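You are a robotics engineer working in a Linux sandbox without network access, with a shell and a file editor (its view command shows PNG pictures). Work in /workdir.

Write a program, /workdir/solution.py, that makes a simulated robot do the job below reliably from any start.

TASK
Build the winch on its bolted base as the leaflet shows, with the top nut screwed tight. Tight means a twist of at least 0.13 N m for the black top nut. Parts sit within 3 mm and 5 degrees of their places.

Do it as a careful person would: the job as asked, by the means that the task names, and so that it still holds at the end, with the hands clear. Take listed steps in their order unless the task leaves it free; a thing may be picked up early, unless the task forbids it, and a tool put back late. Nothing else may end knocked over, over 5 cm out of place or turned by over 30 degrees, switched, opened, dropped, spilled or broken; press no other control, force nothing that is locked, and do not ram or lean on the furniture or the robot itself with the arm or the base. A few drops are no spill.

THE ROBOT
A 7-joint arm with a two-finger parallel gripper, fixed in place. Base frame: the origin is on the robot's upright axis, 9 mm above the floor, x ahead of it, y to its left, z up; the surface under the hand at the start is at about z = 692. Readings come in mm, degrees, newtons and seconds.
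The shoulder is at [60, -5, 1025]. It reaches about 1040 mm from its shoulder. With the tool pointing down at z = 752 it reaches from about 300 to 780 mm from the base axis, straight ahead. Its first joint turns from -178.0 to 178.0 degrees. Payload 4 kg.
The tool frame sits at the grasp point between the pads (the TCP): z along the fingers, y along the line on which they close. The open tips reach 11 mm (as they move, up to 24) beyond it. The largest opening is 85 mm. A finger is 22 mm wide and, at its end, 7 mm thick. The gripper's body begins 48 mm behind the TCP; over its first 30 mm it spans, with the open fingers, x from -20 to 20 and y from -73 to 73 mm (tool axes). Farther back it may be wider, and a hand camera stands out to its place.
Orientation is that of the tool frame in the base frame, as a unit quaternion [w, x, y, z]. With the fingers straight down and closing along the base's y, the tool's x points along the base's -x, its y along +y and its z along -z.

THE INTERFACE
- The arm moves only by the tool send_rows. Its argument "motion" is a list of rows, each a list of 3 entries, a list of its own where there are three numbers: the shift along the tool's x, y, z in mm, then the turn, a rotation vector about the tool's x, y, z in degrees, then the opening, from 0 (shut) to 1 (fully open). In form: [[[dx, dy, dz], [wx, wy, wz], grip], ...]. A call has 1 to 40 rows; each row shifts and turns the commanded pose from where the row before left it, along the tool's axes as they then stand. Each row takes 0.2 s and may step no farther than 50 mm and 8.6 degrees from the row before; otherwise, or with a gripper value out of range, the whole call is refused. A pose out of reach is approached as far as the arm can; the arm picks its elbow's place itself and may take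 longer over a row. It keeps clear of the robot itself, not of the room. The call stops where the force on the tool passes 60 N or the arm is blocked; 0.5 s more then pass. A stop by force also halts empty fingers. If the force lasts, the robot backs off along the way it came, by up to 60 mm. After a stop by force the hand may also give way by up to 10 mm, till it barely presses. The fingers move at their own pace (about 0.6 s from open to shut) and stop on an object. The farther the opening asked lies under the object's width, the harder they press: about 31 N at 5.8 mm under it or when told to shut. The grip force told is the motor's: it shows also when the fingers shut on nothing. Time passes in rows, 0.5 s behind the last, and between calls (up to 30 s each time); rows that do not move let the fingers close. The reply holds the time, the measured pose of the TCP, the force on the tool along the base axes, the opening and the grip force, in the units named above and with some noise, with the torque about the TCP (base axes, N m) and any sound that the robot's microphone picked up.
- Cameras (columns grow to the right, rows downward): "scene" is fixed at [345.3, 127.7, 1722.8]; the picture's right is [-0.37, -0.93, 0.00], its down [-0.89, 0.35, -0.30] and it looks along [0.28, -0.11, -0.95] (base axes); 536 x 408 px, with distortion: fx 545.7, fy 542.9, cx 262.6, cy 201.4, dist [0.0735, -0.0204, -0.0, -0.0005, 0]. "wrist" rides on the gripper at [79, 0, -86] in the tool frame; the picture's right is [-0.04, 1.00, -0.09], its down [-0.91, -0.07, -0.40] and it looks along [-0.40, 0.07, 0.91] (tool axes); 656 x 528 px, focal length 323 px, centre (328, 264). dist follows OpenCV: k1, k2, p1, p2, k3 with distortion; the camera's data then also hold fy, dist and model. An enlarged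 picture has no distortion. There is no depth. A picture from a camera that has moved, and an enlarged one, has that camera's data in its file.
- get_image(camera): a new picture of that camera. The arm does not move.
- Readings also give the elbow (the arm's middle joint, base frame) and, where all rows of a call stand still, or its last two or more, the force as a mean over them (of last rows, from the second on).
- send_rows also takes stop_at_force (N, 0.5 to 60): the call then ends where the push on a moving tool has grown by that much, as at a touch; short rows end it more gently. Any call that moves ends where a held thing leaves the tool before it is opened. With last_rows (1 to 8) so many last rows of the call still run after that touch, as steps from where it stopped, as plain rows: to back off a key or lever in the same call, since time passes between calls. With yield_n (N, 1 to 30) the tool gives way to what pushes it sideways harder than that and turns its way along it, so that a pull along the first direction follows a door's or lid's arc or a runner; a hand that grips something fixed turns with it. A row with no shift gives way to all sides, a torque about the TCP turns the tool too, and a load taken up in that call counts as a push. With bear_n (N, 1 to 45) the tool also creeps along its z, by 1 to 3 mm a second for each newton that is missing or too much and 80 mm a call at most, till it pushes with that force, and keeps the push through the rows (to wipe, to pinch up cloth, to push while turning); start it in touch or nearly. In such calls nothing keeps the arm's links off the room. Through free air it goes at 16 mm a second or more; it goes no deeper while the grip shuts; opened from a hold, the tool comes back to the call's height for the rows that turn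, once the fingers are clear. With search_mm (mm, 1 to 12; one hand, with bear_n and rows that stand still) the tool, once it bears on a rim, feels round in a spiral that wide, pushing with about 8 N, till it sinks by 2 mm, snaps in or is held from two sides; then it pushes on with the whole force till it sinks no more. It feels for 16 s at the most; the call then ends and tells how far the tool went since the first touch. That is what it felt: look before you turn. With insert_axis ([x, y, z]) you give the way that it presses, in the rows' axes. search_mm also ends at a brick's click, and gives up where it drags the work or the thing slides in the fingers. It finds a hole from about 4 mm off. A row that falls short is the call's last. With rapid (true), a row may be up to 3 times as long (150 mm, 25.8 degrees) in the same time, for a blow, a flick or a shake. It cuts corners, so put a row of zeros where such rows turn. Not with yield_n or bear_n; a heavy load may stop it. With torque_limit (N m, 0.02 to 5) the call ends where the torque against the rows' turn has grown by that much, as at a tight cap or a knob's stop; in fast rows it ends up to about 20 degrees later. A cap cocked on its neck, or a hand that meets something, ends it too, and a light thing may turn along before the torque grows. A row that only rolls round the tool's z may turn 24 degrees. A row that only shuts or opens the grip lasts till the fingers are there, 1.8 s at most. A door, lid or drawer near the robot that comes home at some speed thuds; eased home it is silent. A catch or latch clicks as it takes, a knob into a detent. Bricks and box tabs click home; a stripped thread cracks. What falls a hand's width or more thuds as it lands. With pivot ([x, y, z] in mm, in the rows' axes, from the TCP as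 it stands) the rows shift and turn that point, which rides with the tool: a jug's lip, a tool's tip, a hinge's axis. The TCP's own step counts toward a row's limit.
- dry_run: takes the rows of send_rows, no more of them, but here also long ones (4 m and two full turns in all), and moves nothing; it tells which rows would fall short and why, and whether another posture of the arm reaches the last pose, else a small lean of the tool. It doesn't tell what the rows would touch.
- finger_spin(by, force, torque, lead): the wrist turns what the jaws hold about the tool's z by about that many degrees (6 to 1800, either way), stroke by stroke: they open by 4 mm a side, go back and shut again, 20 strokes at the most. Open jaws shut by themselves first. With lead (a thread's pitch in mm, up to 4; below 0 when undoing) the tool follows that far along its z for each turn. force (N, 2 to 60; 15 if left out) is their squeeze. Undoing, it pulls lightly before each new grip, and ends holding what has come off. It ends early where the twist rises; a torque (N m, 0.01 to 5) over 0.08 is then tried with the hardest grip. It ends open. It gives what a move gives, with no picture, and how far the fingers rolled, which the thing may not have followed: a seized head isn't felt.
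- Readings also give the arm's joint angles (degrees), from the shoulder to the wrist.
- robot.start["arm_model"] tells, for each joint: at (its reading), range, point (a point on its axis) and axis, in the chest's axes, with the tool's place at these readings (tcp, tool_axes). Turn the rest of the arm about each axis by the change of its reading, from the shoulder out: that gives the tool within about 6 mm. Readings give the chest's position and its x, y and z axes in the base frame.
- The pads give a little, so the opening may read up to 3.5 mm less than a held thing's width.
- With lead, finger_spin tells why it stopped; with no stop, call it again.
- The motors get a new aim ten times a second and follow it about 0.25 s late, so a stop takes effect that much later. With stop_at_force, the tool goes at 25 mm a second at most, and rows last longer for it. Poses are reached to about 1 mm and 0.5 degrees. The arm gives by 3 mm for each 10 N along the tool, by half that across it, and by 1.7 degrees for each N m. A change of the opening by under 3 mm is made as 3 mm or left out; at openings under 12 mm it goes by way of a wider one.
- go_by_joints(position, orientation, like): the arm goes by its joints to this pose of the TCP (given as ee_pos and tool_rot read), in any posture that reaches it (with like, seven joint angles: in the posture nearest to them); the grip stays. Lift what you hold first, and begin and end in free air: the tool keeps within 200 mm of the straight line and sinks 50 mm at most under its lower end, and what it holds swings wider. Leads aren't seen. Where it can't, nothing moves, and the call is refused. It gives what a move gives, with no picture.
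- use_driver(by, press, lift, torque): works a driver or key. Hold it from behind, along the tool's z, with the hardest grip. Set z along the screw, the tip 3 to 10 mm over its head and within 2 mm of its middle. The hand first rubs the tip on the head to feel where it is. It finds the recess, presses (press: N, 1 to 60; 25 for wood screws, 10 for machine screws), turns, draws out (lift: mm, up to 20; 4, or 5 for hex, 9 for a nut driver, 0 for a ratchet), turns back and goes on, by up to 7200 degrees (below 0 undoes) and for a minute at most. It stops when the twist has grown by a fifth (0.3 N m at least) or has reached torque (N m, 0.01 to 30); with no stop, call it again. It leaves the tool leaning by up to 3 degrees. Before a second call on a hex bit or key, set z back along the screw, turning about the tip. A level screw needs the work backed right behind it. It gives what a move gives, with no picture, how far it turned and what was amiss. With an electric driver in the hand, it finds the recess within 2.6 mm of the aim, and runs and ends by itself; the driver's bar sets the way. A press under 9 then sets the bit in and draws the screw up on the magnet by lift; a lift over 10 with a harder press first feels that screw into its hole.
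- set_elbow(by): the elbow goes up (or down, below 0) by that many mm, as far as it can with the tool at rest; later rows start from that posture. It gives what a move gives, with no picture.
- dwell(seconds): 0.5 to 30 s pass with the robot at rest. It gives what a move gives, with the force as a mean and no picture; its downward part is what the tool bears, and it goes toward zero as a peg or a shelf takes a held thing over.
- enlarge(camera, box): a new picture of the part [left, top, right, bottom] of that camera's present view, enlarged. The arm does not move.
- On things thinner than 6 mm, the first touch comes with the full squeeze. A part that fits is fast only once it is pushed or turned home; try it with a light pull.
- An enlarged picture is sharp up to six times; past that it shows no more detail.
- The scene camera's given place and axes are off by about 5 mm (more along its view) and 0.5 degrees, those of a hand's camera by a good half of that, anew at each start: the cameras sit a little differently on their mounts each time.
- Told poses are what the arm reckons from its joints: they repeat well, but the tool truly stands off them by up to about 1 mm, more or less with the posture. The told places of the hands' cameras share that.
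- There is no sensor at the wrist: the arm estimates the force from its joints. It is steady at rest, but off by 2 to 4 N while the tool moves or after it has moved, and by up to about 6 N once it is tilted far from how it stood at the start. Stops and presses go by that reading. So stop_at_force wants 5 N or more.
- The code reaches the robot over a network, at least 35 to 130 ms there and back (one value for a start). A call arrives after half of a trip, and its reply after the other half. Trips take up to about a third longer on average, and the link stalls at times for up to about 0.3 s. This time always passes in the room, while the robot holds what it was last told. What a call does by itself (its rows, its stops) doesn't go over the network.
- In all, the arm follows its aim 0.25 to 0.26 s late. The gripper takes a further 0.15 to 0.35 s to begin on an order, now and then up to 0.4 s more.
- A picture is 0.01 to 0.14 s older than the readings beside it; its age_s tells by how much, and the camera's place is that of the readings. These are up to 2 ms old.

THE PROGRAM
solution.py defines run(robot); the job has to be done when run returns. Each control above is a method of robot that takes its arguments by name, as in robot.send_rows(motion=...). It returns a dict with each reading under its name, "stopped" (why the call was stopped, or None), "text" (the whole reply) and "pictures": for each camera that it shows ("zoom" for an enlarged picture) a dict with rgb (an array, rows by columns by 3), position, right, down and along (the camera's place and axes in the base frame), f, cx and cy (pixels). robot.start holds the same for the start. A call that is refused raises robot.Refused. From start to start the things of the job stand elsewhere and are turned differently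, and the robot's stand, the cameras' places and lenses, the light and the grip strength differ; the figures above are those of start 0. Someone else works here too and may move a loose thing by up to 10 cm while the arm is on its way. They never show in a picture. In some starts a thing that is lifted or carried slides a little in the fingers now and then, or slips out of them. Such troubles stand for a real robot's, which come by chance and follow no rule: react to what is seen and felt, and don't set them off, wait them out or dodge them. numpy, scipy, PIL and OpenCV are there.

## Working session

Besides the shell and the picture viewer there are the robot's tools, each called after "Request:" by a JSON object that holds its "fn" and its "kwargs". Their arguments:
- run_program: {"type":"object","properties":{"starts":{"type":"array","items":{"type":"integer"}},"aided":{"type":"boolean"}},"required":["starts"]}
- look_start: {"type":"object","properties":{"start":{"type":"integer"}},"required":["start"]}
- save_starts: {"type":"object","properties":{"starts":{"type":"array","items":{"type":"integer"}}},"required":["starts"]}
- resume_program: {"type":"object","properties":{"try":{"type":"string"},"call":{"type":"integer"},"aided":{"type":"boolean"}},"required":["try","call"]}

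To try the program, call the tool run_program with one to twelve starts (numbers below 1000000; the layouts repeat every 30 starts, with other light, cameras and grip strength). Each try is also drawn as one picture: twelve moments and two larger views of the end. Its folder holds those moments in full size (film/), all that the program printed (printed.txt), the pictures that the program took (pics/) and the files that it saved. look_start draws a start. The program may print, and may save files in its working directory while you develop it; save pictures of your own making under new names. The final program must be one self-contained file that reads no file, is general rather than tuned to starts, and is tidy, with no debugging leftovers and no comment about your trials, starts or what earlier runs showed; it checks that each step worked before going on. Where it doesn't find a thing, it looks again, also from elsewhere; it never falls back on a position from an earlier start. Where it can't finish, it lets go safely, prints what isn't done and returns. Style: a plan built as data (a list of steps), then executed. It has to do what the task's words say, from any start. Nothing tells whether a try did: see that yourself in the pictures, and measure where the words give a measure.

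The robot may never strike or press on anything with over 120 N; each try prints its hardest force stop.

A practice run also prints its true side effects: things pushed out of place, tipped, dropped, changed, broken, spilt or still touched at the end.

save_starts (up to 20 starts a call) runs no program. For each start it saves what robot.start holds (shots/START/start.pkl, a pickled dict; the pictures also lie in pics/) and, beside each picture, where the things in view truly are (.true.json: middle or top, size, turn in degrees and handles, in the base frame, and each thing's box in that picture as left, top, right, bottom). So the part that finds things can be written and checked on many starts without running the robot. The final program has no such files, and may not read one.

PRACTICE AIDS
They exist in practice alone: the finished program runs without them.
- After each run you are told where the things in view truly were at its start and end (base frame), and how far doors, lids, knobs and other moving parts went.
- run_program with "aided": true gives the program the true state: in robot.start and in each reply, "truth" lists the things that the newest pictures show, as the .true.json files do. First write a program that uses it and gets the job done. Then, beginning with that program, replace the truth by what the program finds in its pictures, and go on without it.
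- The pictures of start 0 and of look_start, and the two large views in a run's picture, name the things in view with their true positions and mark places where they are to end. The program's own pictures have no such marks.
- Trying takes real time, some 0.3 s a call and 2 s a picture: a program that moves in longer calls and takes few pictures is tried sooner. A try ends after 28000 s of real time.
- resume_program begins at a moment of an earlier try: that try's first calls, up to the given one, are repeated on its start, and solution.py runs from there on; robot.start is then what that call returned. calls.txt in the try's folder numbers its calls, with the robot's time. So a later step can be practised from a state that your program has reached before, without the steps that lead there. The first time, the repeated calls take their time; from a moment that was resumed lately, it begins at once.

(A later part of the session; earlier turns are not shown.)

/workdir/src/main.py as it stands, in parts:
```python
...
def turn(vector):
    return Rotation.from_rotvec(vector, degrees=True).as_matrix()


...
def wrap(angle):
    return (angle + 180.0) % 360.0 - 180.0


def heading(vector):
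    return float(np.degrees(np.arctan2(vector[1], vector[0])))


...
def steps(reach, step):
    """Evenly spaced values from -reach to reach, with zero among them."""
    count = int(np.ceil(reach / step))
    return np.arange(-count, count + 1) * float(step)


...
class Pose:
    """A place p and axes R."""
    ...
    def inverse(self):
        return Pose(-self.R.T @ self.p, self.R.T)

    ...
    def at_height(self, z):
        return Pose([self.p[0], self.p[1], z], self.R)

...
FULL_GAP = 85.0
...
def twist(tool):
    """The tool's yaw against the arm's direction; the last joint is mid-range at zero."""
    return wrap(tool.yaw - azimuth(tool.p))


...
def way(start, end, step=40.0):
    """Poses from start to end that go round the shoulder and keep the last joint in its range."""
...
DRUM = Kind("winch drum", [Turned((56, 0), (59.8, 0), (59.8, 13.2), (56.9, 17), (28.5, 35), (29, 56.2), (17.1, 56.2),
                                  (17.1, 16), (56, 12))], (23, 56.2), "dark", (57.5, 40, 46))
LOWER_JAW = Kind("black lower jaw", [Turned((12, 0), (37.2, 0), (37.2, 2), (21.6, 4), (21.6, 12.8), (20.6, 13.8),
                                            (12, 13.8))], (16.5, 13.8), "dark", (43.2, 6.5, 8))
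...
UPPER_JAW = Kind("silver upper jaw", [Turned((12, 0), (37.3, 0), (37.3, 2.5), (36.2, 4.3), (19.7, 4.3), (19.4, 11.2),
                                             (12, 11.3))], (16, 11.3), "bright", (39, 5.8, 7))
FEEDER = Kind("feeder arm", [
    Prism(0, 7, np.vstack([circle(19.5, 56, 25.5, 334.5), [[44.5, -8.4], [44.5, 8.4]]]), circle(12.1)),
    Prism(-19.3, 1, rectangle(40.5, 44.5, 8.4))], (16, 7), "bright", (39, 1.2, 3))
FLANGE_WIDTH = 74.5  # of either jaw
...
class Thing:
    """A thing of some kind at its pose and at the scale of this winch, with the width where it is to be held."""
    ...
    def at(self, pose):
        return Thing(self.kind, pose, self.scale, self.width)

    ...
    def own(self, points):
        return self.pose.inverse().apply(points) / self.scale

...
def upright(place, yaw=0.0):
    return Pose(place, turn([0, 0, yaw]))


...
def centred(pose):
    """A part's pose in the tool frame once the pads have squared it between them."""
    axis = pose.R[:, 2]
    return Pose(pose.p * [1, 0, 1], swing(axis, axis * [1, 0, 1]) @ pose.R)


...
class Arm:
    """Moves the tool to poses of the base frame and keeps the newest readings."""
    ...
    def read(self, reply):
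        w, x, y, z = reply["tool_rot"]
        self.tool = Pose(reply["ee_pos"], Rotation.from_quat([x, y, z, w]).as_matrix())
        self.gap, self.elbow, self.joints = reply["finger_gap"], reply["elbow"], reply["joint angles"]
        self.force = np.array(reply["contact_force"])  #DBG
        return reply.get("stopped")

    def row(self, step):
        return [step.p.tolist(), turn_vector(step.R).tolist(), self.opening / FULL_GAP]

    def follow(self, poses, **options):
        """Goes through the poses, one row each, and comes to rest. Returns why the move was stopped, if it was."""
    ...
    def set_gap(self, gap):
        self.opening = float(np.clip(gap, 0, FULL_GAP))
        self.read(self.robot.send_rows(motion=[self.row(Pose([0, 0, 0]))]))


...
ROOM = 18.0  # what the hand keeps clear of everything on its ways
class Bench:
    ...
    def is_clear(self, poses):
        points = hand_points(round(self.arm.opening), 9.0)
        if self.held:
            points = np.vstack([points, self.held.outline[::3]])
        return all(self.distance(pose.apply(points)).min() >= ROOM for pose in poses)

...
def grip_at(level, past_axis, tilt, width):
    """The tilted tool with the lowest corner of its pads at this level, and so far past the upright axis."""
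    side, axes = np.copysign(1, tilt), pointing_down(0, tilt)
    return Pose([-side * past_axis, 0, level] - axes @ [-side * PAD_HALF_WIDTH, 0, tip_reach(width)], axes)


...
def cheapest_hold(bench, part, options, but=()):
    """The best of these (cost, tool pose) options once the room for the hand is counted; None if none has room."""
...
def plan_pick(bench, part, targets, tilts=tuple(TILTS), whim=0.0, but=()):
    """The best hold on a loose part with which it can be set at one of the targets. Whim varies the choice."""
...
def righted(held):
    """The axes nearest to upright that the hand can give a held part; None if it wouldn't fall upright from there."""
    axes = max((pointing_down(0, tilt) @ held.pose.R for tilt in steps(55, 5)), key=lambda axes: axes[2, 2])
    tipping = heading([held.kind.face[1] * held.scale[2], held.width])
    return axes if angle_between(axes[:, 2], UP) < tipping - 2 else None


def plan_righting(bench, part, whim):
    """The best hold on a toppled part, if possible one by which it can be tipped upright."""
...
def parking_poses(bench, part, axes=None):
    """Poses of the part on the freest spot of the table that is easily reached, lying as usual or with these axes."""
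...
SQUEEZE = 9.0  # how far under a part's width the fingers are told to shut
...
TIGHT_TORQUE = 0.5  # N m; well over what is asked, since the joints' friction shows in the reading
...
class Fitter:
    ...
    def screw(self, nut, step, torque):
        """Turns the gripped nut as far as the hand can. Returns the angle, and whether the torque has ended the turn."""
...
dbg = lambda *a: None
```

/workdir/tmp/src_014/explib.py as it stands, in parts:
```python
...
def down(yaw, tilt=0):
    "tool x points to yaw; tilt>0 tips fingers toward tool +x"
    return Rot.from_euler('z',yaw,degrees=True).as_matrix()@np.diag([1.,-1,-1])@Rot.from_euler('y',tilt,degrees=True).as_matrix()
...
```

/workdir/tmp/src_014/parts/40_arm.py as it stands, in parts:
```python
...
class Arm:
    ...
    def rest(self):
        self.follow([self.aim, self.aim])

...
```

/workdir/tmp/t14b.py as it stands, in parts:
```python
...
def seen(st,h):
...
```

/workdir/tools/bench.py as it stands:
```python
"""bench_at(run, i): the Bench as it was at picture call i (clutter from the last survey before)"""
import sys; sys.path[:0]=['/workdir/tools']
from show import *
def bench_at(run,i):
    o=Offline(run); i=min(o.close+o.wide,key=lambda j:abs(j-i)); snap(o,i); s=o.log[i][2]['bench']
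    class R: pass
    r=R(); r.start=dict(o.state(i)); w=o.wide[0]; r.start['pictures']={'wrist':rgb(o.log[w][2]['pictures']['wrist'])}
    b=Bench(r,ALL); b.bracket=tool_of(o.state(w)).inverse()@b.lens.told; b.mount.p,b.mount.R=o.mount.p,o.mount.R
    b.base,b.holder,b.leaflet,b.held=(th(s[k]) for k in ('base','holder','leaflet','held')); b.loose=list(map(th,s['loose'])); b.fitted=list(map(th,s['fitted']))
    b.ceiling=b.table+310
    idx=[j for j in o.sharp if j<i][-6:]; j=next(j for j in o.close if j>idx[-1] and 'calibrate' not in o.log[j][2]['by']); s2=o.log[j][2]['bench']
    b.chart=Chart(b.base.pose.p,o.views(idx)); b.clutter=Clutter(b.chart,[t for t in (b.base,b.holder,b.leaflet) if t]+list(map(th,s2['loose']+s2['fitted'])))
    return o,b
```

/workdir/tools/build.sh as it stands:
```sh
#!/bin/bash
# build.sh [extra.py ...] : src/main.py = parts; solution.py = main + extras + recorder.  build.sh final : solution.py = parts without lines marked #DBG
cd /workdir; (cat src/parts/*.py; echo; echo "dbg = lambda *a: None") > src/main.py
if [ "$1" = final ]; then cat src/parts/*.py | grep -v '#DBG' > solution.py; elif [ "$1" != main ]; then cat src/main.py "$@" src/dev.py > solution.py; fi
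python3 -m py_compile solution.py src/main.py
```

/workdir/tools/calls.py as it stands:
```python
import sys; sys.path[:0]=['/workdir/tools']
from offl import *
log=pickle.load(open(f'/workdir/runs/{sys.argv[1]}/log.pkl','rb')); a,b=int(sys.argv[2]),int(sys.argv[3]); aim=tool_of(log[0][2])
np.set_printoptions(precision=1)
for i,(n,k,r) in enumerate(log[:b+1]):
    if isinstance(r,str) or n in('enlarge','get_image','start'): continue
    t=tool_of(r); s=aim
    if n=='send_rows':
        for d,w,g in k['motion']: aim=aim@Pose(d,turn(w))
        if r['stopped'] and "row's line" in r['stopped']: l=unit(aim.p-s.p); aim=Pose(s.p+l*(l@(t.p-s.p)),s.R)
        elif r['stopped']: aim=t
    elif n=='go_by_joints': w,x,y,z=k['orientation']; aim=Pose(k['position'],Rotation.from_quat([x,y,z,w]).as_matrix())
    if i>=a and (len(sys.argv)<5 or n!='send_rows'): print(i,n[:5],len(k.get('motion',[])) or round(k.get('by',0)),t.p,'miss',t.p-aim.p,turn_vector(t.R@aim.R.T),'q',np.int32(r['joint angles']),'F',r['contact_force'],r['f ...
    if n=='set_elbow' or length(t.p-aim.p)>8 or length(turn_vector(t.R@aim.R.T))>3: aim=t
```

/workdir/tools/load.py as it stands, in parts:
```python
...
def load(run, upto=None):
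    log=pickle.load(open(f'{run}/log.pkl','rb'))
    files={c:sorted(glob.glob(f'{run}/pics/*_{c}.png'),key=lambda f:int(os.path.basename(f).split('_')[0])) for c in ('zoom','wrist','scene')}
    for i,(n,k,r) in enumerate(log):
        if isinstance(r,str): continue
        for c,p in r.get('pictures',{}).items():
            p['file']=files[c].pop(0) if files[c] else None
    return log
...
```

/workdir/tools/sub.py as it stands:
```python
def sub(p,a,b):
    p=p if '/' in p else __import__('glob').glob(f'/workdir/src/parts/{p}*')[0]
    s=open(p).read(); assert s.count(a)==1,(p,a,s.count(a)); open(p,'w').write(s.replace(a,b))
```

View /workdir/tmp/a.png

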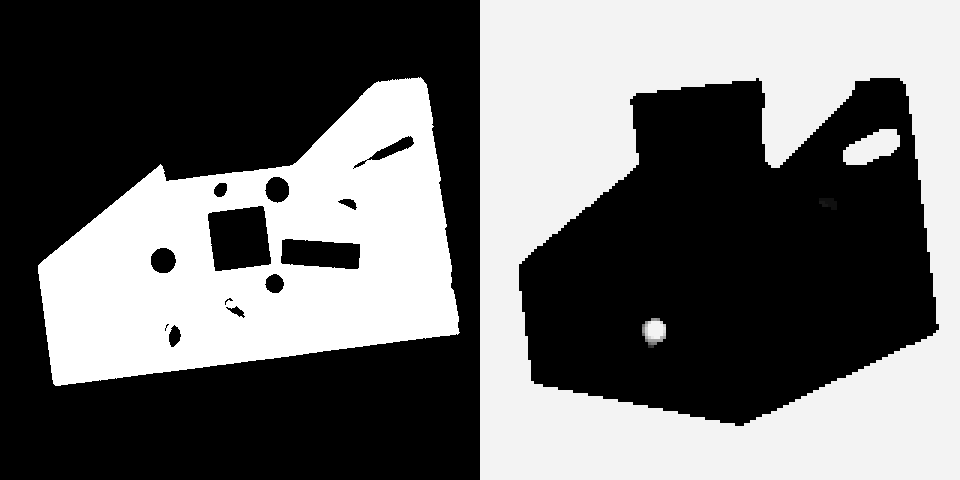

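```bash
cd /workdir && cp -r src/parts tmp/src_020 && python3 - <<'E'
import sys; sys.path.insert(0,'tools')
from sub import sub
sub('50','''    def is_clear(self, poses):''','''    def is_clear(self, poses, room=ROOM):''')
sub('50','''.min() >= ROOM for pose in poses)''','''.min() >= room for pose in poses)''')
sub('50','''        """The poses straight up, across where that is first clear, and straight down; None if there is no way."""
        rises = np.array([0, 10, 25, *range(50, 350, 35)])
        ends = [np.unique(np.minimum(pose.p[2] + rises, self.table + 380)) for pose in (start, goal)]
        for first, last in sorted(product(*ends), key=sum):
            up, over = start.at_height(first), goal.at_height(last)
            poses = way(start, up, 20) + way(up, over) + way(over, goal, 20)
            if all(map(arm_joints, poses[1:])) and self.is_clear([up, over, *way(up, over, 15)]):
                return way(start, up, 20) + [up] + way(up, over) + [over] + way(over, goal, 20)
        return None
''','''        """The poses up, across and down: by the lowest clear way, else by the highest narrow one, else None."""
        rises = np.array([0, 10, 25, *range(50, 350, 35)])
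        ends = [np.unique(np.minimum(pose.p[2] + rises, self.table + 380)) for pose in (start, goal)]
        for room in (ROOM, ROOM / 4):
            for first, last in sorted(product(*ends), key=sum, reverse=room < ROOM):
                up, over = start.at_height(first), goal.at_height(last)
                poses = way(start, up, 20) + [up] + way(up, over) + [over] + way(over, goal, 20)
                if all(map(arm_joints, poses[2:])) and self.is_clear([up, over, *way(up, over, 15)], room):
                    return poses
        return None
''')
sub('20','''FLANGE_WIDTH = 74.5  # of either jaw
''','''FLANGE_WIDTH = 74.5  # of either jaw
BAR_MIDDLE, BAR_WIDTH = 34.0, 16.8  # of the feeder arm's bar
''')
sub('60','''# The hand round a part, with the opening at which it comes or leaves.
Hold = namedtuple("Hold", "cost tool gap")
''','''# The hand round a part, with the part's width there and the opening at which the hand comes or leaves.
Hold = namedtuple("Hold", "cost tool width gap", defaults=(None, None, None))
''')
sub('60','''    best = Hold(np.inf, None, None)
    for cost, tool''','''    best = Hold(np.inf)
    for cost, tool''')
sub('60','''best = Hold(total, tool, gap) if''','''best = Hold(total, tool, part.width, gap) if''')
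sub('60','''def strain(tool):''','''def handles(part):
    """The places and turns at which a part has its width, in groups that are alike for setting it down."""
    if part.kind is not FEEDER:
        return [[upright([0, 0, 0], yaw) for yaw in range(0, 360, 15)]]
    if part.width < 1.5 * BAR_WIDTH:
        return [[upright([BAR_MIDDLE * part.scale[0], 0, 0], end)] for end in (0, 180)]
    return [[upright([0, 0, 0], end + yaw)] for yaw in (0, -15, 15, -28, 28) for end in (0, 180)]


def strain(tool):''')
sub('60','''    best = Hold(np.inf, None, None)
    spins = [[upright([0, 0, 0], yaw) for yaw in range(0, 360, 15)]]
    if part.kind is FEEDER:
        spins = [[upright([0, 0, 0], end + yaw)] for yaw in (0, -15, 15, -28, 28) for end in (0, 180)]
''','''    best, spins = Hold(np.inf), handles(part)
''')
sub('60','''    level, yaws = max(part.kind.grip[1:]), heading(part.pose.R[:, 2]) + np.array([0, 180])
    if part.kind is FEEDER:
        yaws = part.pose.yaw + 180 + steps(28, 14)
    elif part.kind in (LOWER_JAW, UPPER_JAW):
        level, yaws, part.width = 1.0, steps(180, 15), FLANGE_WIDTH * part.scale[0]
    if part.width > FULL_GAP - 2 or part.kind is DRUM:
        return None
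''','''    level, yaws, held = max(part.kind.grip[1:]), heading(part.pose.R[:, 2]) + np.array([0, 180]), part
    if part.kind is FEEDER:
        yaws = part.pose.yaw + 180 + steps(28, 14)
    elif part.kind in (LOWER_JAW, UPPER_JAW):
        level, yaws, held = 1.0, steps(180, 15), part.held_across(FLANGE_WIDTH)
    if held.width > FULL_GAP - 2 or part.kind is DRUM:
        return None
''')
sub('60','''grip_at(-depth, past_axis, tilt, part.width)
        axes = righted(part.at(tool.inverse() @ part.pose))''','''grip_at(-depth, past_axis, tilt, held.width)
        axes = righted(held.at(tool.inverse() @ part.pose))''')
sub('60','''    return cheapest_hold(bench, part, options)

''','''    return cheapest_hold(bench, held, options, [part])


def plan_removal(bench, part, whim):
    """The best hold by which a loose part can be put aside: the usual one, else a makeshift; None if there is none."""
    plan = partial(plan_pick, bench, targets=parking_poses(bench, part), whim=whim, but=[part])
    hold = plan(part)
    if not hold and part.kind is FEEDER:
        hold = plan(part.held_across(BAR_WIDTH))
    if not hold and part.pose.lean > 50:
        hold = plan_righting(bench, part, whim)
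    return hold

''')
sub('20','''    def place(self, points):''','''    def held_across(self, width):
        return Thing(self.kind, self.pose, self.scale, width * self.scale[0])

    def place(self, points):''')
sub('70','''        arm.set_gap(part.width - SQUEEZE)
        bench.loose.remove(part)
        bench.held, self.lay = part.at(centred(arm.tool.inverse() @ seen.pose)), part.pose.R
''','''        arm.set_gap(hold.width - SQUEEZE)
        bench.loose.remove(part)
        bench.held = Thing(part.kind, centred(arm.tool.inverse() @ seen.pose), part.scale, hold.width)
        self.lay = part.pose.R
''')
sub('70','''hold.gap - part.width))  #DBG''','''hold.gap - hold.width), "width %.0f" % hold.width)  #DBG''')
sub('70','''        part, self.bench.held = self.bench.held.at(self.arm.tool @ self.bench.held.pose), None
''','''        held, self.bench.held = self.bench.held, None
        part = Thing(held.kind, self.arm.tool @ held.pose, held.scale)
''')
sub('70','''        hold = seen and plan_pick(bench, seen, parking_poses(bench, seen), whim=self.attempt)
        if seen and not hold and seen.pose.lean > 50:
            hold = plan_righting(bench, seen, self.attempt)
''','''        hold = seen and plan_removal(bench, seen, self.attempt)
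''')
E
tools/build.sh main; grep -n "Thing(" src/parts/30_vision.py; export OMP_NUM_THREADS=1 OPENBLAS_NUM_THREADS=1; cat > tmp/t41.py <<'E'
import sys; sys.path[:0]=['/workdir/tools']
from bench import *
o,b=bench_at('020_start16',310)
part=[p for p in b.loose if p.kind is FEEDER][0]
t=time.time(); hold=plan_removal(b,part,0); print(hold, time.time()-t); print(twist(hold.tool),np.degrees(np.arcsin(hold.tool.R[2,0])),part.own(hold.tool.p))
E
timeout 300 python3 tmp/t41.py; grep -n "screw\|seat" runs/020_start13/printed.txt | tail -8;  timeout 200 python3 tools/calls.py 020_start13 420 436
```

```text
220:        return Thing(thing.kind, pose, thing.scale + change[[6, 6, 7]]), mount @ Pose(change[8:11], turn(change[11:]))
Hold(cost=np.float64(0.02073339540443247), tool=<main.Pose object at 0x7f1d7bb47e90>, width=np.float64(15.413310206408067), gap=np.float64(29.413310206408067)) 1.3429324626922607
-4.372477297183337 8.142130431048413 [34.   -0.   23.26]
135:  #403   screw 198 z 137.2 [ 1.   0.3 -1.2] 
136:  #409   screw 198 z 137.3 [ 1.   0.2 -0.7] 
137:  #415   screw 198 z 136.2 [ 1.   0.3 -0.4] 
138:  #421   screw 197 z 135.3 [ 0.7 -0.3 -0.6] 
139:  #427   screw 20 z 134.8 [-0.3 -0.4 -0.9] stopped in row 6: the torque grew by the
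140:  #433   screw 20 z 134.8 [ 0.1  0.6 -1.4] stopped in row 10: the torque grew by th
142:  #438   seat [ 0.1 -0.2  0.6] lean 0.0 yaw 0.0
160:  #515   seat [-0.4  0.3  0.4] lean 0.0 yaw 0.0
420 send_ 1 [689.2 -79.9 838.6] miss [-3.1  3.   4.8] [-0.   0.4 -0.1] q [-12  55 -11  57  10  67  94] F [-1.5, 0.6, -1.3] 32.3  
421 send_ 40 [689.4 -79.6 838. ] miss [-3.4  3.2  5. ] [0.  0.4 0.4] q [  5  56  31  58 -27  71 -81] F [0.7, -0.3, -0.6] 32.3  
422 send_ 1 [689.4 -79.6 838. ] miss [-3.4  3.2  5. ] [ 0.1  0.4 -0.1] q [  5  56  31  58 -27  71 -82] F [0.5, -0.4, -1.2] 44.4  
423 send_ 35 [689.  -80.1 843.3] miss [-3.8  2.9  5. ] [0.1 0.1 0.1] q [-11  54 -10  57   9  68  95] F [-0.1, -0.5, -1.1] 44.4  
424 send_ 3 [689.2 -80.1 840.2] miss [-4.   2.7  5.4] [-0.1  0.2  0.2] q [-11  55 -10  57   9  68  94] F [0.6, 0.2, -0.1] 44.4  
425 send_ 3 [689.6 -79.9 837. ] miss [-3.8  2.6  5.1] [-0.4  0.3  0.3] q [-11  55 -10  57   9  68  94] F [1.0, 0.3, -0.5] 44.4  
426 send_ 1 [689.  -79.9 837.4] miss [-4.4  2.6  5.5] [-0.   0.1  0.3] q [-11  55 -10  57   9  67  95] F [-1.5, -0.2, 0.7] 32.3  
427 send_ 40 [689.4 -79.5 837.5] miss [0. 0. 0.] [0. 0. 0.] q [-9 55 -6 57  5 67 77] F [-0.3, -0.4, -0.9] 32.3  stopped in row 6: th
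428 send_ 1 [689.4 -79.5 837.5] miss [0. 0. 0.] [ 0.  -0.   0.2] q [-9 55 -6 57  5 67 77] F [0.4, -0.3, -1.0] 44.0  
429 send_ 12 [689.  -80.2 842.7] miss [-0.4 -0.4 -0.5] [-0.   0.2  0.1] q [-11  55 -10  56   9  68  94] F [0.4, 0.1, 0.1] 44.0  
430 send_ 3 [689.9 -79.4 840. ] miss [ 0.   0.1 -0.2] [-0.   0.3  0.1] q [-11  55 -10  56   9  68  94] F [0.8, -0.3, -0.4] 44.0  
431 send_ 3 [689.6 -80.2 837.5] miss [ 0.2 -0.3  0.1] [0.3 0.  0.1] q [-12  55 -10  57   9  67  94] F [0.5, -0.1, -1.2] 44.0  
432 send_ 1 [689.3 -80.2 837.6] miss [-0.1 -0.3  0.2] [0.3 0.2 0.1] q [-12  55 -10  57   9  67  94] F [-1.0, 0.0, -0.8] 32.8  
433 send_ 40 [689.2 -79.9 837.5] miss [0. 0. 0.] [0. 0. 0.] q [-9 54 -6 58  5 67 76] F [0.1, 0.6, -1.4] 32.1  stopped in row 10: t
434 send_ 1 [689.2 -79.9 837.6] miss [0.  0.  0.1] [-0.   0.   0.3] q [-9 54 -6 58  5 67 76] F [0.2, 0.6, -1.9] 46.1  
435 send_ 21 [ 628.6 -138.3  913.8] miss [ 0.  -0.2  0.4] [0.2 0.  0.4] q [ -9  32   9  90 -12  39  17] F [0.0, -0.3, -1.3] 46.1  
```

```bash
cd /workdir && cat > src/dev_twist.py <<'E'

def run(robot):
    arm = Arm(robot)
    still = lambda: np.mean([robot.dwell(seconds=0.5)['moment'][2] for _ in range(10)])
    print('free %.2f' % still())
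    arm.set_gap(arm.gap - 14 - SQUEEZE); y0 = arm.tool.yaw
    out = []
    for k in range(24):
        arm.read(robot.send_rows(motion=[[[0, 0, 0], [0, 0, -0.25 if k < 12 else -3], arm.opening / 85]] + [arm.row(Pose([0, 0, 0]))] * 2))
        out.append('%.1f:%.2f' % (wrap(arm.tool.yaw - y0), still()))
    globals()['SUMMARY'] = ' '.join(out)
E
tools/build.sh src/dev_twist.py; sed -n '430,437p' runs/020_start13/calls.txt | cut -c1-150
```

```text
430 797.7 s send_rows
431 798.9 s send_rows
432 800.0 s send_rows
433 803.0 s send_rows
434 804.1 s send_rows
435 808.9 s send_rows
436 809.0 s enlarge
437 811.5 s send_rows
```

Request:
{"fn": "resume_program", "kwargs": {"try": "020_start13", "call": 434, "aided": true}}

```text
start 13: the program ran to its end; ended at 1097 s after 275 calls; force stops 0; side effects: wi nut is still touched; picture: runs/021_start13/film.png
truly, at the start (base frame, mm): brass gear middle [618.0, 101.0, 709.0], turned -159.0 degrees; brass gear middle [819.0, -50.0, 709.0], turned -77.0 degrees; white thrust washer middle [660.0, -230.0, 724.0], turned 55.0 degrees; roller bearing middle [769.0, -192.0, 711.0], turned -115.0 degrees; roller bearing middle [572.0, 186.0, 711.0], turned 28.0 degrees; blue spacer middle [821.0, 197.0, 708.0], turned 44.0 degrees; winch drum middle [737.0, 106.0, 731.0], turned 177.0 degrees; black lower jaw middle [480.0, -190.0, 710.0], turned 25.0 degrees; red stripper ring middle [562.0, -39.0, 708.0], turned 6.0 degrees; silver upper jaw middle [746.0, -322.0, 709.0], turned -160.0 degrees; feeder arm middle [623.0, -137.0, 713.0], turned 166.0 degrees; winch spindle middle [542.0, -166.0, 741.0], turned 112.0 degrees; black top nut middle [720.0, 268.0, 710.0], turned 38.0 degrees; wooden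 parts holder middle [624.0, -289.0, 723.0], turned -121.0 degrees
truly, at the end (base frame, mm): winch drum middle [690.0, -80.0, 751.0], turned 162.0 degrees; black lower jaw middle [690.0, -80.0, 786.0], turned 55.0 degrees; silver upper jaw middle [690.0, -80.0, 798.0], turned -128.0 degrees; feeder arm middle [688.0, -91.0, 798.0], turned -99.0 degrees; winch spindle middle [542.0, -166.0, 741.0], turned 112.0 degrees; black top nut middle [689.0, -80.0, 818.0], turned 38.0 degrees; wooden parts holder middle [624.0, -289.0, 723.0], turned -121.0 degrees; winch leaflet middle [940.0, -158.0, 834.0], turned -97.0 degrees; bottle cap middle [447.0, 152.0, 882.0], turned 59.0 degrees; vinegar bottle middle [447.0, 152.0, 796.0], turned 59.0 degrees
                                                                                                                                                                                                                                                                                                                                                                                                                                                                                                                                                                                                                                                                                                                                                                                                                                                                                                                                                                                                                                                                                                                                                                                                                                                                                                                                                                                                                                                                                                                                                                                                                                                                                                  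                                                                                                                                                                                                                                                                                                                                                                                                                                                                                                                                                                                                                        
real 266 s, cpu 1 s 0.1:-0.00 0.4:-0.01 0.6:-0.01 0.8:-0.03 1.0:-0.05 1.4:-0.13 1.4:-0.10 1.8:-0.11 2.0:-0.07 2.3:-0.13 2.4:-0.10 2.7:-0.16 5.6:-0.18 8.6:-0.10 11.6:-0.03 14.7:0.07 17.7:0.12 20.9:0.04 23.9:0.01 27.1:0.14 29.7:-0.03 33.0:-0.04 35.9:-0.10 39.0:-0.11
```

```bash
cd /workdir && cat > src/dev_twist.py <<'E'

def run(robot):
    arm = Arm(robot)
    still = lambda: np.mean([robot.dwell(seconds=0.5)['moment'][2] for _ in range(3)])
    def true():
        t = robot.get_image(camera='wrist')['truth']
        t = t if isinstance(t, list) else t.get('things', t)
        return [x for x in t if 'nut' in x['name']][0]
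    print('free %.2f' % still(), true())
    key = [k for k in true() if 'turn' in k or 'yaw' in k][0]
    arm.set_gap(arm.gap - 14 - SQUEEZE); y0 = arm.tool.yaw
    out = []
    for k in range(30):
        r = robot.send_rows(motion=[[[0, 0, 0], [0, 0, 1 if k < 14 else 3], arm.opening / 85]] + [arm.row(Pose([0, 0, 0]))] * 2); arm.read(r)
        out.append('%.1f:%.2f/%.2f:%s%s' % (wrap(arm.tool.yaw - y0), r['moment'][2], still(), true()[key], ' CRACK' * ('crack' in r['text'])))
    globals()['SUMMARY'] = ' '.join(out) + ' grip %s' % r['finger_force']
E
tools/build.sh src/dev_twist.py
```

```text
(no output)
```

Request:
{"fn": "resume_program", "kwargs": {"try": "020_start13", "call": 434, "aided": true}}

```text
start 13: the program ran to its end; ended at 941 s after 156 calls; force stops 0; side effects: wi nut is still touched; picture: runs/022_start13/film.png
truly, at the start (base frame, mm): brass gear middle [618.0, 101.0, 709.0], turned -159.0 degrees; brass gear middle [819.0, -50.0, 709.0], turned -77.0 degrees; white thrust washer middle [660.0, -230.0, 724.0], turned 55.0 degrees; roller bearing middle [769.0, -192.0, 711.0], turned -115.0 degrees; roller bearing middle [572.0, 186.0, 711.0], turned 28.0 degrees; blue spacer middle [821.0, 197.0, 708.0], turned 44.0 degrees; winch drum middle [737.0, 106.0, 731.0], turned 177.0 degrees; black lower jaw middle [480.0, -190.0, 710.0], turned 25.0 degrees; red stripper ring middle [562.0, -39.0, 708.0], turned 6.0 degrees; silver upper jaw middle [746.0, -322.0, 709.0], turned -160.0 degrees; feeder arm middle [623.0, -137.0, 713.0], turned 166.0 degrees; winch spindle middle [542.0, -166.0, 741.0], turned 112.0 degrees; black top nut middle [720.0, 268.0, 710.0], turned 38.0 degrees; wooden parts holder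 middle [624.0, -289.0, 723.0], turned -121.0 degrees
truly, at the end (base frame, mm): winch drum middle [690.0, -80.0, 751.0], turned 162.0 degrees; black lower jaw middle [690.0, -80.0, 786.0], turned 55.0 degrees; silver upper jaw middle [690.0, -80.0, 798.0], turned -128.0 degrees; feeder arm middle [688.0, -91.0, 798.0], turned -99.0 degrees; winch spindle middle [542.0, -166.0, 741.0], turned 112.0 degrees; black top nut middle [689.0, -80.0, 817.0], turned 0.0 degrees; wooden parts holder middle [624.0, -289.0, 723.0], turned -121.0 degrees; winch leaflet middle [940.0, -158.0, 834.0], turned -97.0 degrees; bottle cap middle [447.0, 152.0, 882.0], turned 59.0 degrees; vinegar bottle middle [447.0, 152.0, 796.0], turned 59.0 degrees
                                                                                                                                                                                                                                                                                                                                                                                                                                                                                                                                                                                                                                                                                                                                                                                                                                                                                                                                                                                                                                                                                                                                                                                                                                                                                                                                                                                                                                                                                                                                                                                                                                                                                                                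                                                                                                                                                                                                                                      
real 156 s, cpu 1 s -0.9:-0.01/0.02:0.0 -0.9:0.59/0.56:0.0 -1.7:0.53/0.49:0.0 -2.5:0.61/0.60:0.0 -3.9:0.68/0.66:0.0 -4.9:0.60/0.57:0.0 -6.0:0.65/0.59:0.0 -7.0:0.67/0.61:0.0 -8.1:0.70/0.63:0.0 -8.9:0.82/0.79:0.0 -10.1:0.70/0.66:0.0 -11.1:0.56/0.53:0.0 -12.2:0.46/0.43:0.0 -13.0:0.41/0.33:0.0 -16.5:0.49/0.43:0.0 -19.4:0.22/0.18:0.0 -22.8:0.18/0.14:0.0 -25.5:0.26/0.18:0.0 -28.1:0.40/0.38:0.0 -30.7:0.72/0.70:0.0 -33.9:0.69/0.65:0.0 -36.9:0.43/0.42:0.0 -40.2:0.60/0.58:0.0 -43.1:0.49/0.44:0.0 -46.6:0.33/0.31:0.0 -49.4:0.31/0.28:0.0 -52.6:0.15/0.12:0.0 -55.6:0.17/0.08:0.0 -58.2:0.28/0.25:0.0 -60.7:0.53/0.45:0.0 grip 34.0
```

```bash
cd /workdir && head -c 600 runs/022_start13/printed.txt; cat > src/dev_twist.py <<'E'

def run(robot):
    arm = Arm(robot); W = arm.gap - 14
    def true():
        t = robot.get_image(camera='wrist')['truth']
        t = t if isinstance(t, list) else t.get('things', t)
        n = [x for x in t if 'nut' in x['name']][0]
        return n[[k for k in n if 'turn' in k or 'yaw' in k][0]]
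    def spin(*angles, **kw):
        r = robot.send_rows(motion=[[[0, 0, 0], [0, 0, a], arm.opening / 85] for a in (*angles, 0, 0)], **kw); arm.read(r); return r
    out = []
    def undo(name):
        arm.set_gap(W + 12); a = true(); arm.set_gap(W - SQUEEZE); y0 = arm.tool.yaw
        out.append('\n%s nut %s gripped %s %.2f |' % (name, a, true(), spin(0)['moment'][2]))
        for k in range(14):
            r = spin(-0.3 if k < 11 else -2); out.append('%.1f:%.2f' % (wrap(arm.tool.yaw - y0), r['moment'][2]))
        out.append('nut %s' % true())
    arm.set_gap(W - SQUEEZE); r = spin(1, 1, 1, 1, 1); undo('plain %.2f' % r['moment'][2])
    undo('loose')
    r = spin(*[2.5] * 14, torque_limit=0.5); print(r['text']); undo('limit %.2f %s' % (r['moment'][2], r['stopped']))
    r = robot.finger_spin(by=60, torque=0.3, lead=1.5); arm.read(r); print(r['text']); undo('finger_spin %s' % r['stopped'])
    globals()['SUMMARY'] = ' '.join(out)
E
tools/build.sh src/dev_twist.py
```

```text
free -0.11 {'name': 'black top nut', 'centre': [689.0, -80.0, 817.0], 'size': [33.0, 33.0, 12.0], 'yaw': 1.0, 'tilt': 0, 'foot_top_z': [811.0, 823.0]}
                                                                                                                                                                                                                                                                                                                                                                                                                                                                 
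```

Request:
{"fn": "resume_program", "kwargs": {"try": "020_start13", "call": 434, "aided": true}}

```text
start 13: the program ran to its end; ended at 902 s after 84 calls; force stops 0; side effects: wi nut is still touched; picture: runs/023_start13/film.png
truly, at the start (base frame, mm): brass gear middle [618.0, 101.0, 709.0], turned -159.0 degrees; brass gear middle [819.0, -50.0, 709.0], turned -77.0 degrees; white thrust washer middle [660.0, -230.0, 724.0], turned 55.0 degrees; roller bearing middle [769.0, -192.0, 711.0], turned -115.0 degrees; roller bearing middle [572.0, 186.0, 711.0], turned 28.0 degrees; blue spacer middle [821.0, 197.0, 708.0], turned 44.0 degrees; winch drum middle [737.0, 106.0, 731.0], turned 177.0 degrees; black lower jaw middle [480.0, -190.0, 710.0], turned 25.0 degrees; red stripper ring middle [562.0, -39.0, 708.0], turned 6.0 degrees; silver upper jaw middle [746.0, -322.0, 709.0], turned -160.0 degrees; feeder arm middle [623.0, -137.0, 713.0], turned 166.0 degrees; winch spindle middle [542.0, -166.0, 741.0], turned 112.0 degrees; black top nut middle [720.0, 268.0, 710.0], turned 38.0 degrees; wooden parts holder middle [624.0, -289.0, 723.0], turned -121.0 degrees
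truly, at the end (base frame, mm): winch drum middle [690.0, -80.0, 751.0], turned 162.0 degrees; black lower jaw middle [690.0, -80.0, 786.0], turned 55.0 degrees; silver upper jaw middle [690.0, -80.0, 798.0], turned -128.0 degrees; feeder arm middle [688.0, -91.0, 798.0], turned -99.0 degrees; winch spindle middle [542.0, -166.0, 741.0], turned 112.0 degrees; black top nut middle [689.0, -80.0, 817.0], turned 13.0 degrees; wooden parts holder middle [624.0, -289.0, 723.0], turned -121.0 degrees; winch leaflet middle [940.0, -158.0, 834.0], turned -97.0 degrees; bottle cap middle [447.0, 152.0, 882.0], turned 59.0 degrees; vinegar bottle middle [447.0, 152.0, 796.0], turned 59.0 degrees
                                                                                                                                                                                                                                                                                                                                                                                                                                                                                                                                                                                                                                                                                                                                                                                                                                                                                                                                                                                                                                                                                                                                                                                                                                                                                                                                                                                                                                                                                                                                                                                                                                                    
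real 93 s, cpu 1 s 
plain 0.68 nut 0.0 gripped 0.0 -0.10 | 0.0:-0.11 0.4:-0.22 0.6:-0.25 0.8:-0.24 1.2:-0.18 1.6:-0.18 1.8:-0.15 2.1:-0.16 2.4:-0.08 2.8:-0.10 3.1:-0.12 5.1:-0.07 7.1:-0.01 9.1:-0.09 nut 9.0 
loose nut 9.0 gripped 9.0 0.02 | 0.3:-0.13 0.7:-0.12 0.7:-0.11 1.1:-0.07 1.3:-0.04 1.6:-0.05 2.0:-0.05 2.3:-0.07 2.6:-0.02 2.9:-0.01 3.3:-0.03 5.5:0.11 7.4:0.05 9.3:0.09 nut 18.0 
limit 0.01 stopped in row 10: the torque grew by the amount asked; the commanded pose is now the measured one nut 2.0 gripped 2.0 0.05 | 0.0:0.06 0.4:-0.07 0.6:-0.08 0.8:-0.10 1.1:-0.07 1.4:-0.10 1.6:-0.09 1.8:-0.10 2.2:-0.07 2.6:-0.04 2.9:-0.02 4.9:0.07 7.0:0.03 8.8:-0.13 nut 11.0 
finger_spin the twist at the wrist rose to the torque asked for nut 4.0 gripped 4.0 0.05 | 0.3:-0.05 0.3:-0.07 0.6:-0.06 1.0:-0.10 1.3:-0.10 1.5:-0.10 2.0:0.00 2.3:-0.03 2.6:-0.08 2.9:-0.11 3.2:-0.12 5.1:-0.12 7.1:-0.11 9.2:-0.23 nut 13.0
```

```bash
cd /workdir
python3 - <<'E'
import sys; sys.path.insert(0,'tools')
from sub import sub
sub('70','''TIGHT_TORQUE = 0.5  # N m; well over what is asked, since the joints' friction shows in the reading
LONGEST_THREAD = 1900.0  # degrees; past them the pads are slipping on a seated nut, and half the torque will do
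''','''TIGHT_TORQUE = 0.13  # N m
STOP_TORQUE = 0.5  # N m; what ends a stroke, well over the joints' friction that shows in the reading
LONGEST_THREAD = 1900.0  # degrees; past them the pads are slipping on a seated nut, and half that torque will do
''')
sub('70','''            self.screw(seat, 7.5, TIGHT_TORQUE)
''','''            self.screw(seat, range(7, 266, 7), torque_limit=STOP_TORQUE)
''')
sub('70','''    def screw(self, nut, step, torque):
        """Turns the gripped nut as far as the hand can. Returns the angle, and whether the torque has ended the turn."""
''','''    def screw(self, nut, angles, **options):
        """Turns the gripped nut through these angles, as far as there is room. Returns how far, and why it stopped."""
''')
sub('70','''for angle in np.arange(1, 39) * step]''','''for angle in angles]''')
sub('70','''        stopped = arm.follow(poses, torque_limit=torque) or ""
''','''        stopped = arm.follow(poses, **options)
''')
sub('70','''arm.force, stopped[:40])  #DBG
        return twist(start) - twist(arm.tool), "torque" in stopped
''','''arm.force, (stopped or "")[:40])  #DBG
        return twist(start) - twist(arm.tool), stopped
''')
sub('70','''till the torque twice ends a stroke with no turning between."""''','''till it bears twice the twist asked for with the hand at rest."""''')
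sub('70','''        snug, turned = False, 0.0
        for _ in range(40):
            arm.set_gap(nut.width + 12)
''','''        turned = 0.0
        arm.set_gap(nut.width + 12)
        for _ in range(40):
''')
sub('70','''            angle, tight = self.screw(nut, 2.5 if snug else 5.2, TIGHT_TORQUE / (1 + (turned > LONGEST_THREAD)))
''','''            limit = STOP_TORQUE if turned < LONGEST_THREAD else STOP_TORQUE / 2
            angle, stopped = self.screw(nut, range(5, 195, 5), torque_limit=limit)
''')
sub('70','''            if snug and tight and angle < 25:
                break
            snug = tight
''','''            if stopped:
                self.screw(nut, range(1, 6))
            loaded = arm.torque
            arm.set_gap(nut.width + 12)
            dbg("  twist %.2f" % (loaded - arm.torque))  #DBG
            if stopped and loaded - arm.torque > 2 * TIGHT_TORQUE:
                break
''')
sub('70','''        arm.set_gap(nut.width + 14)
        bench.fitted.pop()''','''        bench.fitted.pop()''')
sub('40','''        self.force = np.array''','''        self.torque = reply["moment"][2]
        self.force = np.array''')
E
tools/build.sh; cat > tmp/t42.py <<'E'
import pickle,glob,numpy as np
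for d in sorted(glob.glob('runs/016_*')+glob.glob('runs/020_*')):
    log=pickle.load(open(d+'/log.pkl','rb'))
    print(d[5:],['%.2f'%(log[i][2]['moment'][2]-log[i+1][2]['moment'][2]) for i,(n,k,r) in enumerate(log) if 'torque_limit' in k][:14])
E
python3 tmp/t42.py
```

```text
016_start10 ['0.00', '-0.01', '0.01', '-0.07', '-0.01', '0.04', '-0.22', '-0.01', '-0.01', '-0.07', '0.05', '0.05', '-0.01', '-0.15']
016_start11 ['0.01', '-0.08', '-0.02', '-0.05', '0.01', '0.47', '-0.17', '-0.07', '0.01', '-0.06', '0.02']
016_start4 []
016_start6 ['0.02', '-0.08', '0.06', '0.00', '0.02', '-0.03', '-0.06', '0.04', '0.05', '-0.16', '0.07', '-0.04', '0.11', '0.01']
016_start7 ['-0.01', '-0.04', '0.14', '0.03', '0.07', '-0.10', '-0.01', '-0.07', '0.00', '0.18', '0.02', '-0.08', '0.00']
016_start8 ['0.03', '-0.08', '-0.05', '0.01', '0.01', '0.00', '-0.07', '-0.07', '-0.10', '0.08']
020_start12 ['-0.08', '-0.06', '0.11', '0.12', '0.05', '0.08', '0.07']
020_start13 ['0.02', '-0.01', '0.10', '0.00', '0.00', '0.07', '0.01', '0.02']
020_start14 ['0.05', '0.01', '0.00', '-0.06', '-0.03', '-0.03', '-0.06']
020_start15 ['0.01', '-0.02', '0.15', '-0.06', '0.03', '0.00', '-0.01', '-0.05']
020_start16 []
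020_start17 ['0.02', '0.07', '0.18', '-0.17', '0.04', '-0.03', '0.03']
```

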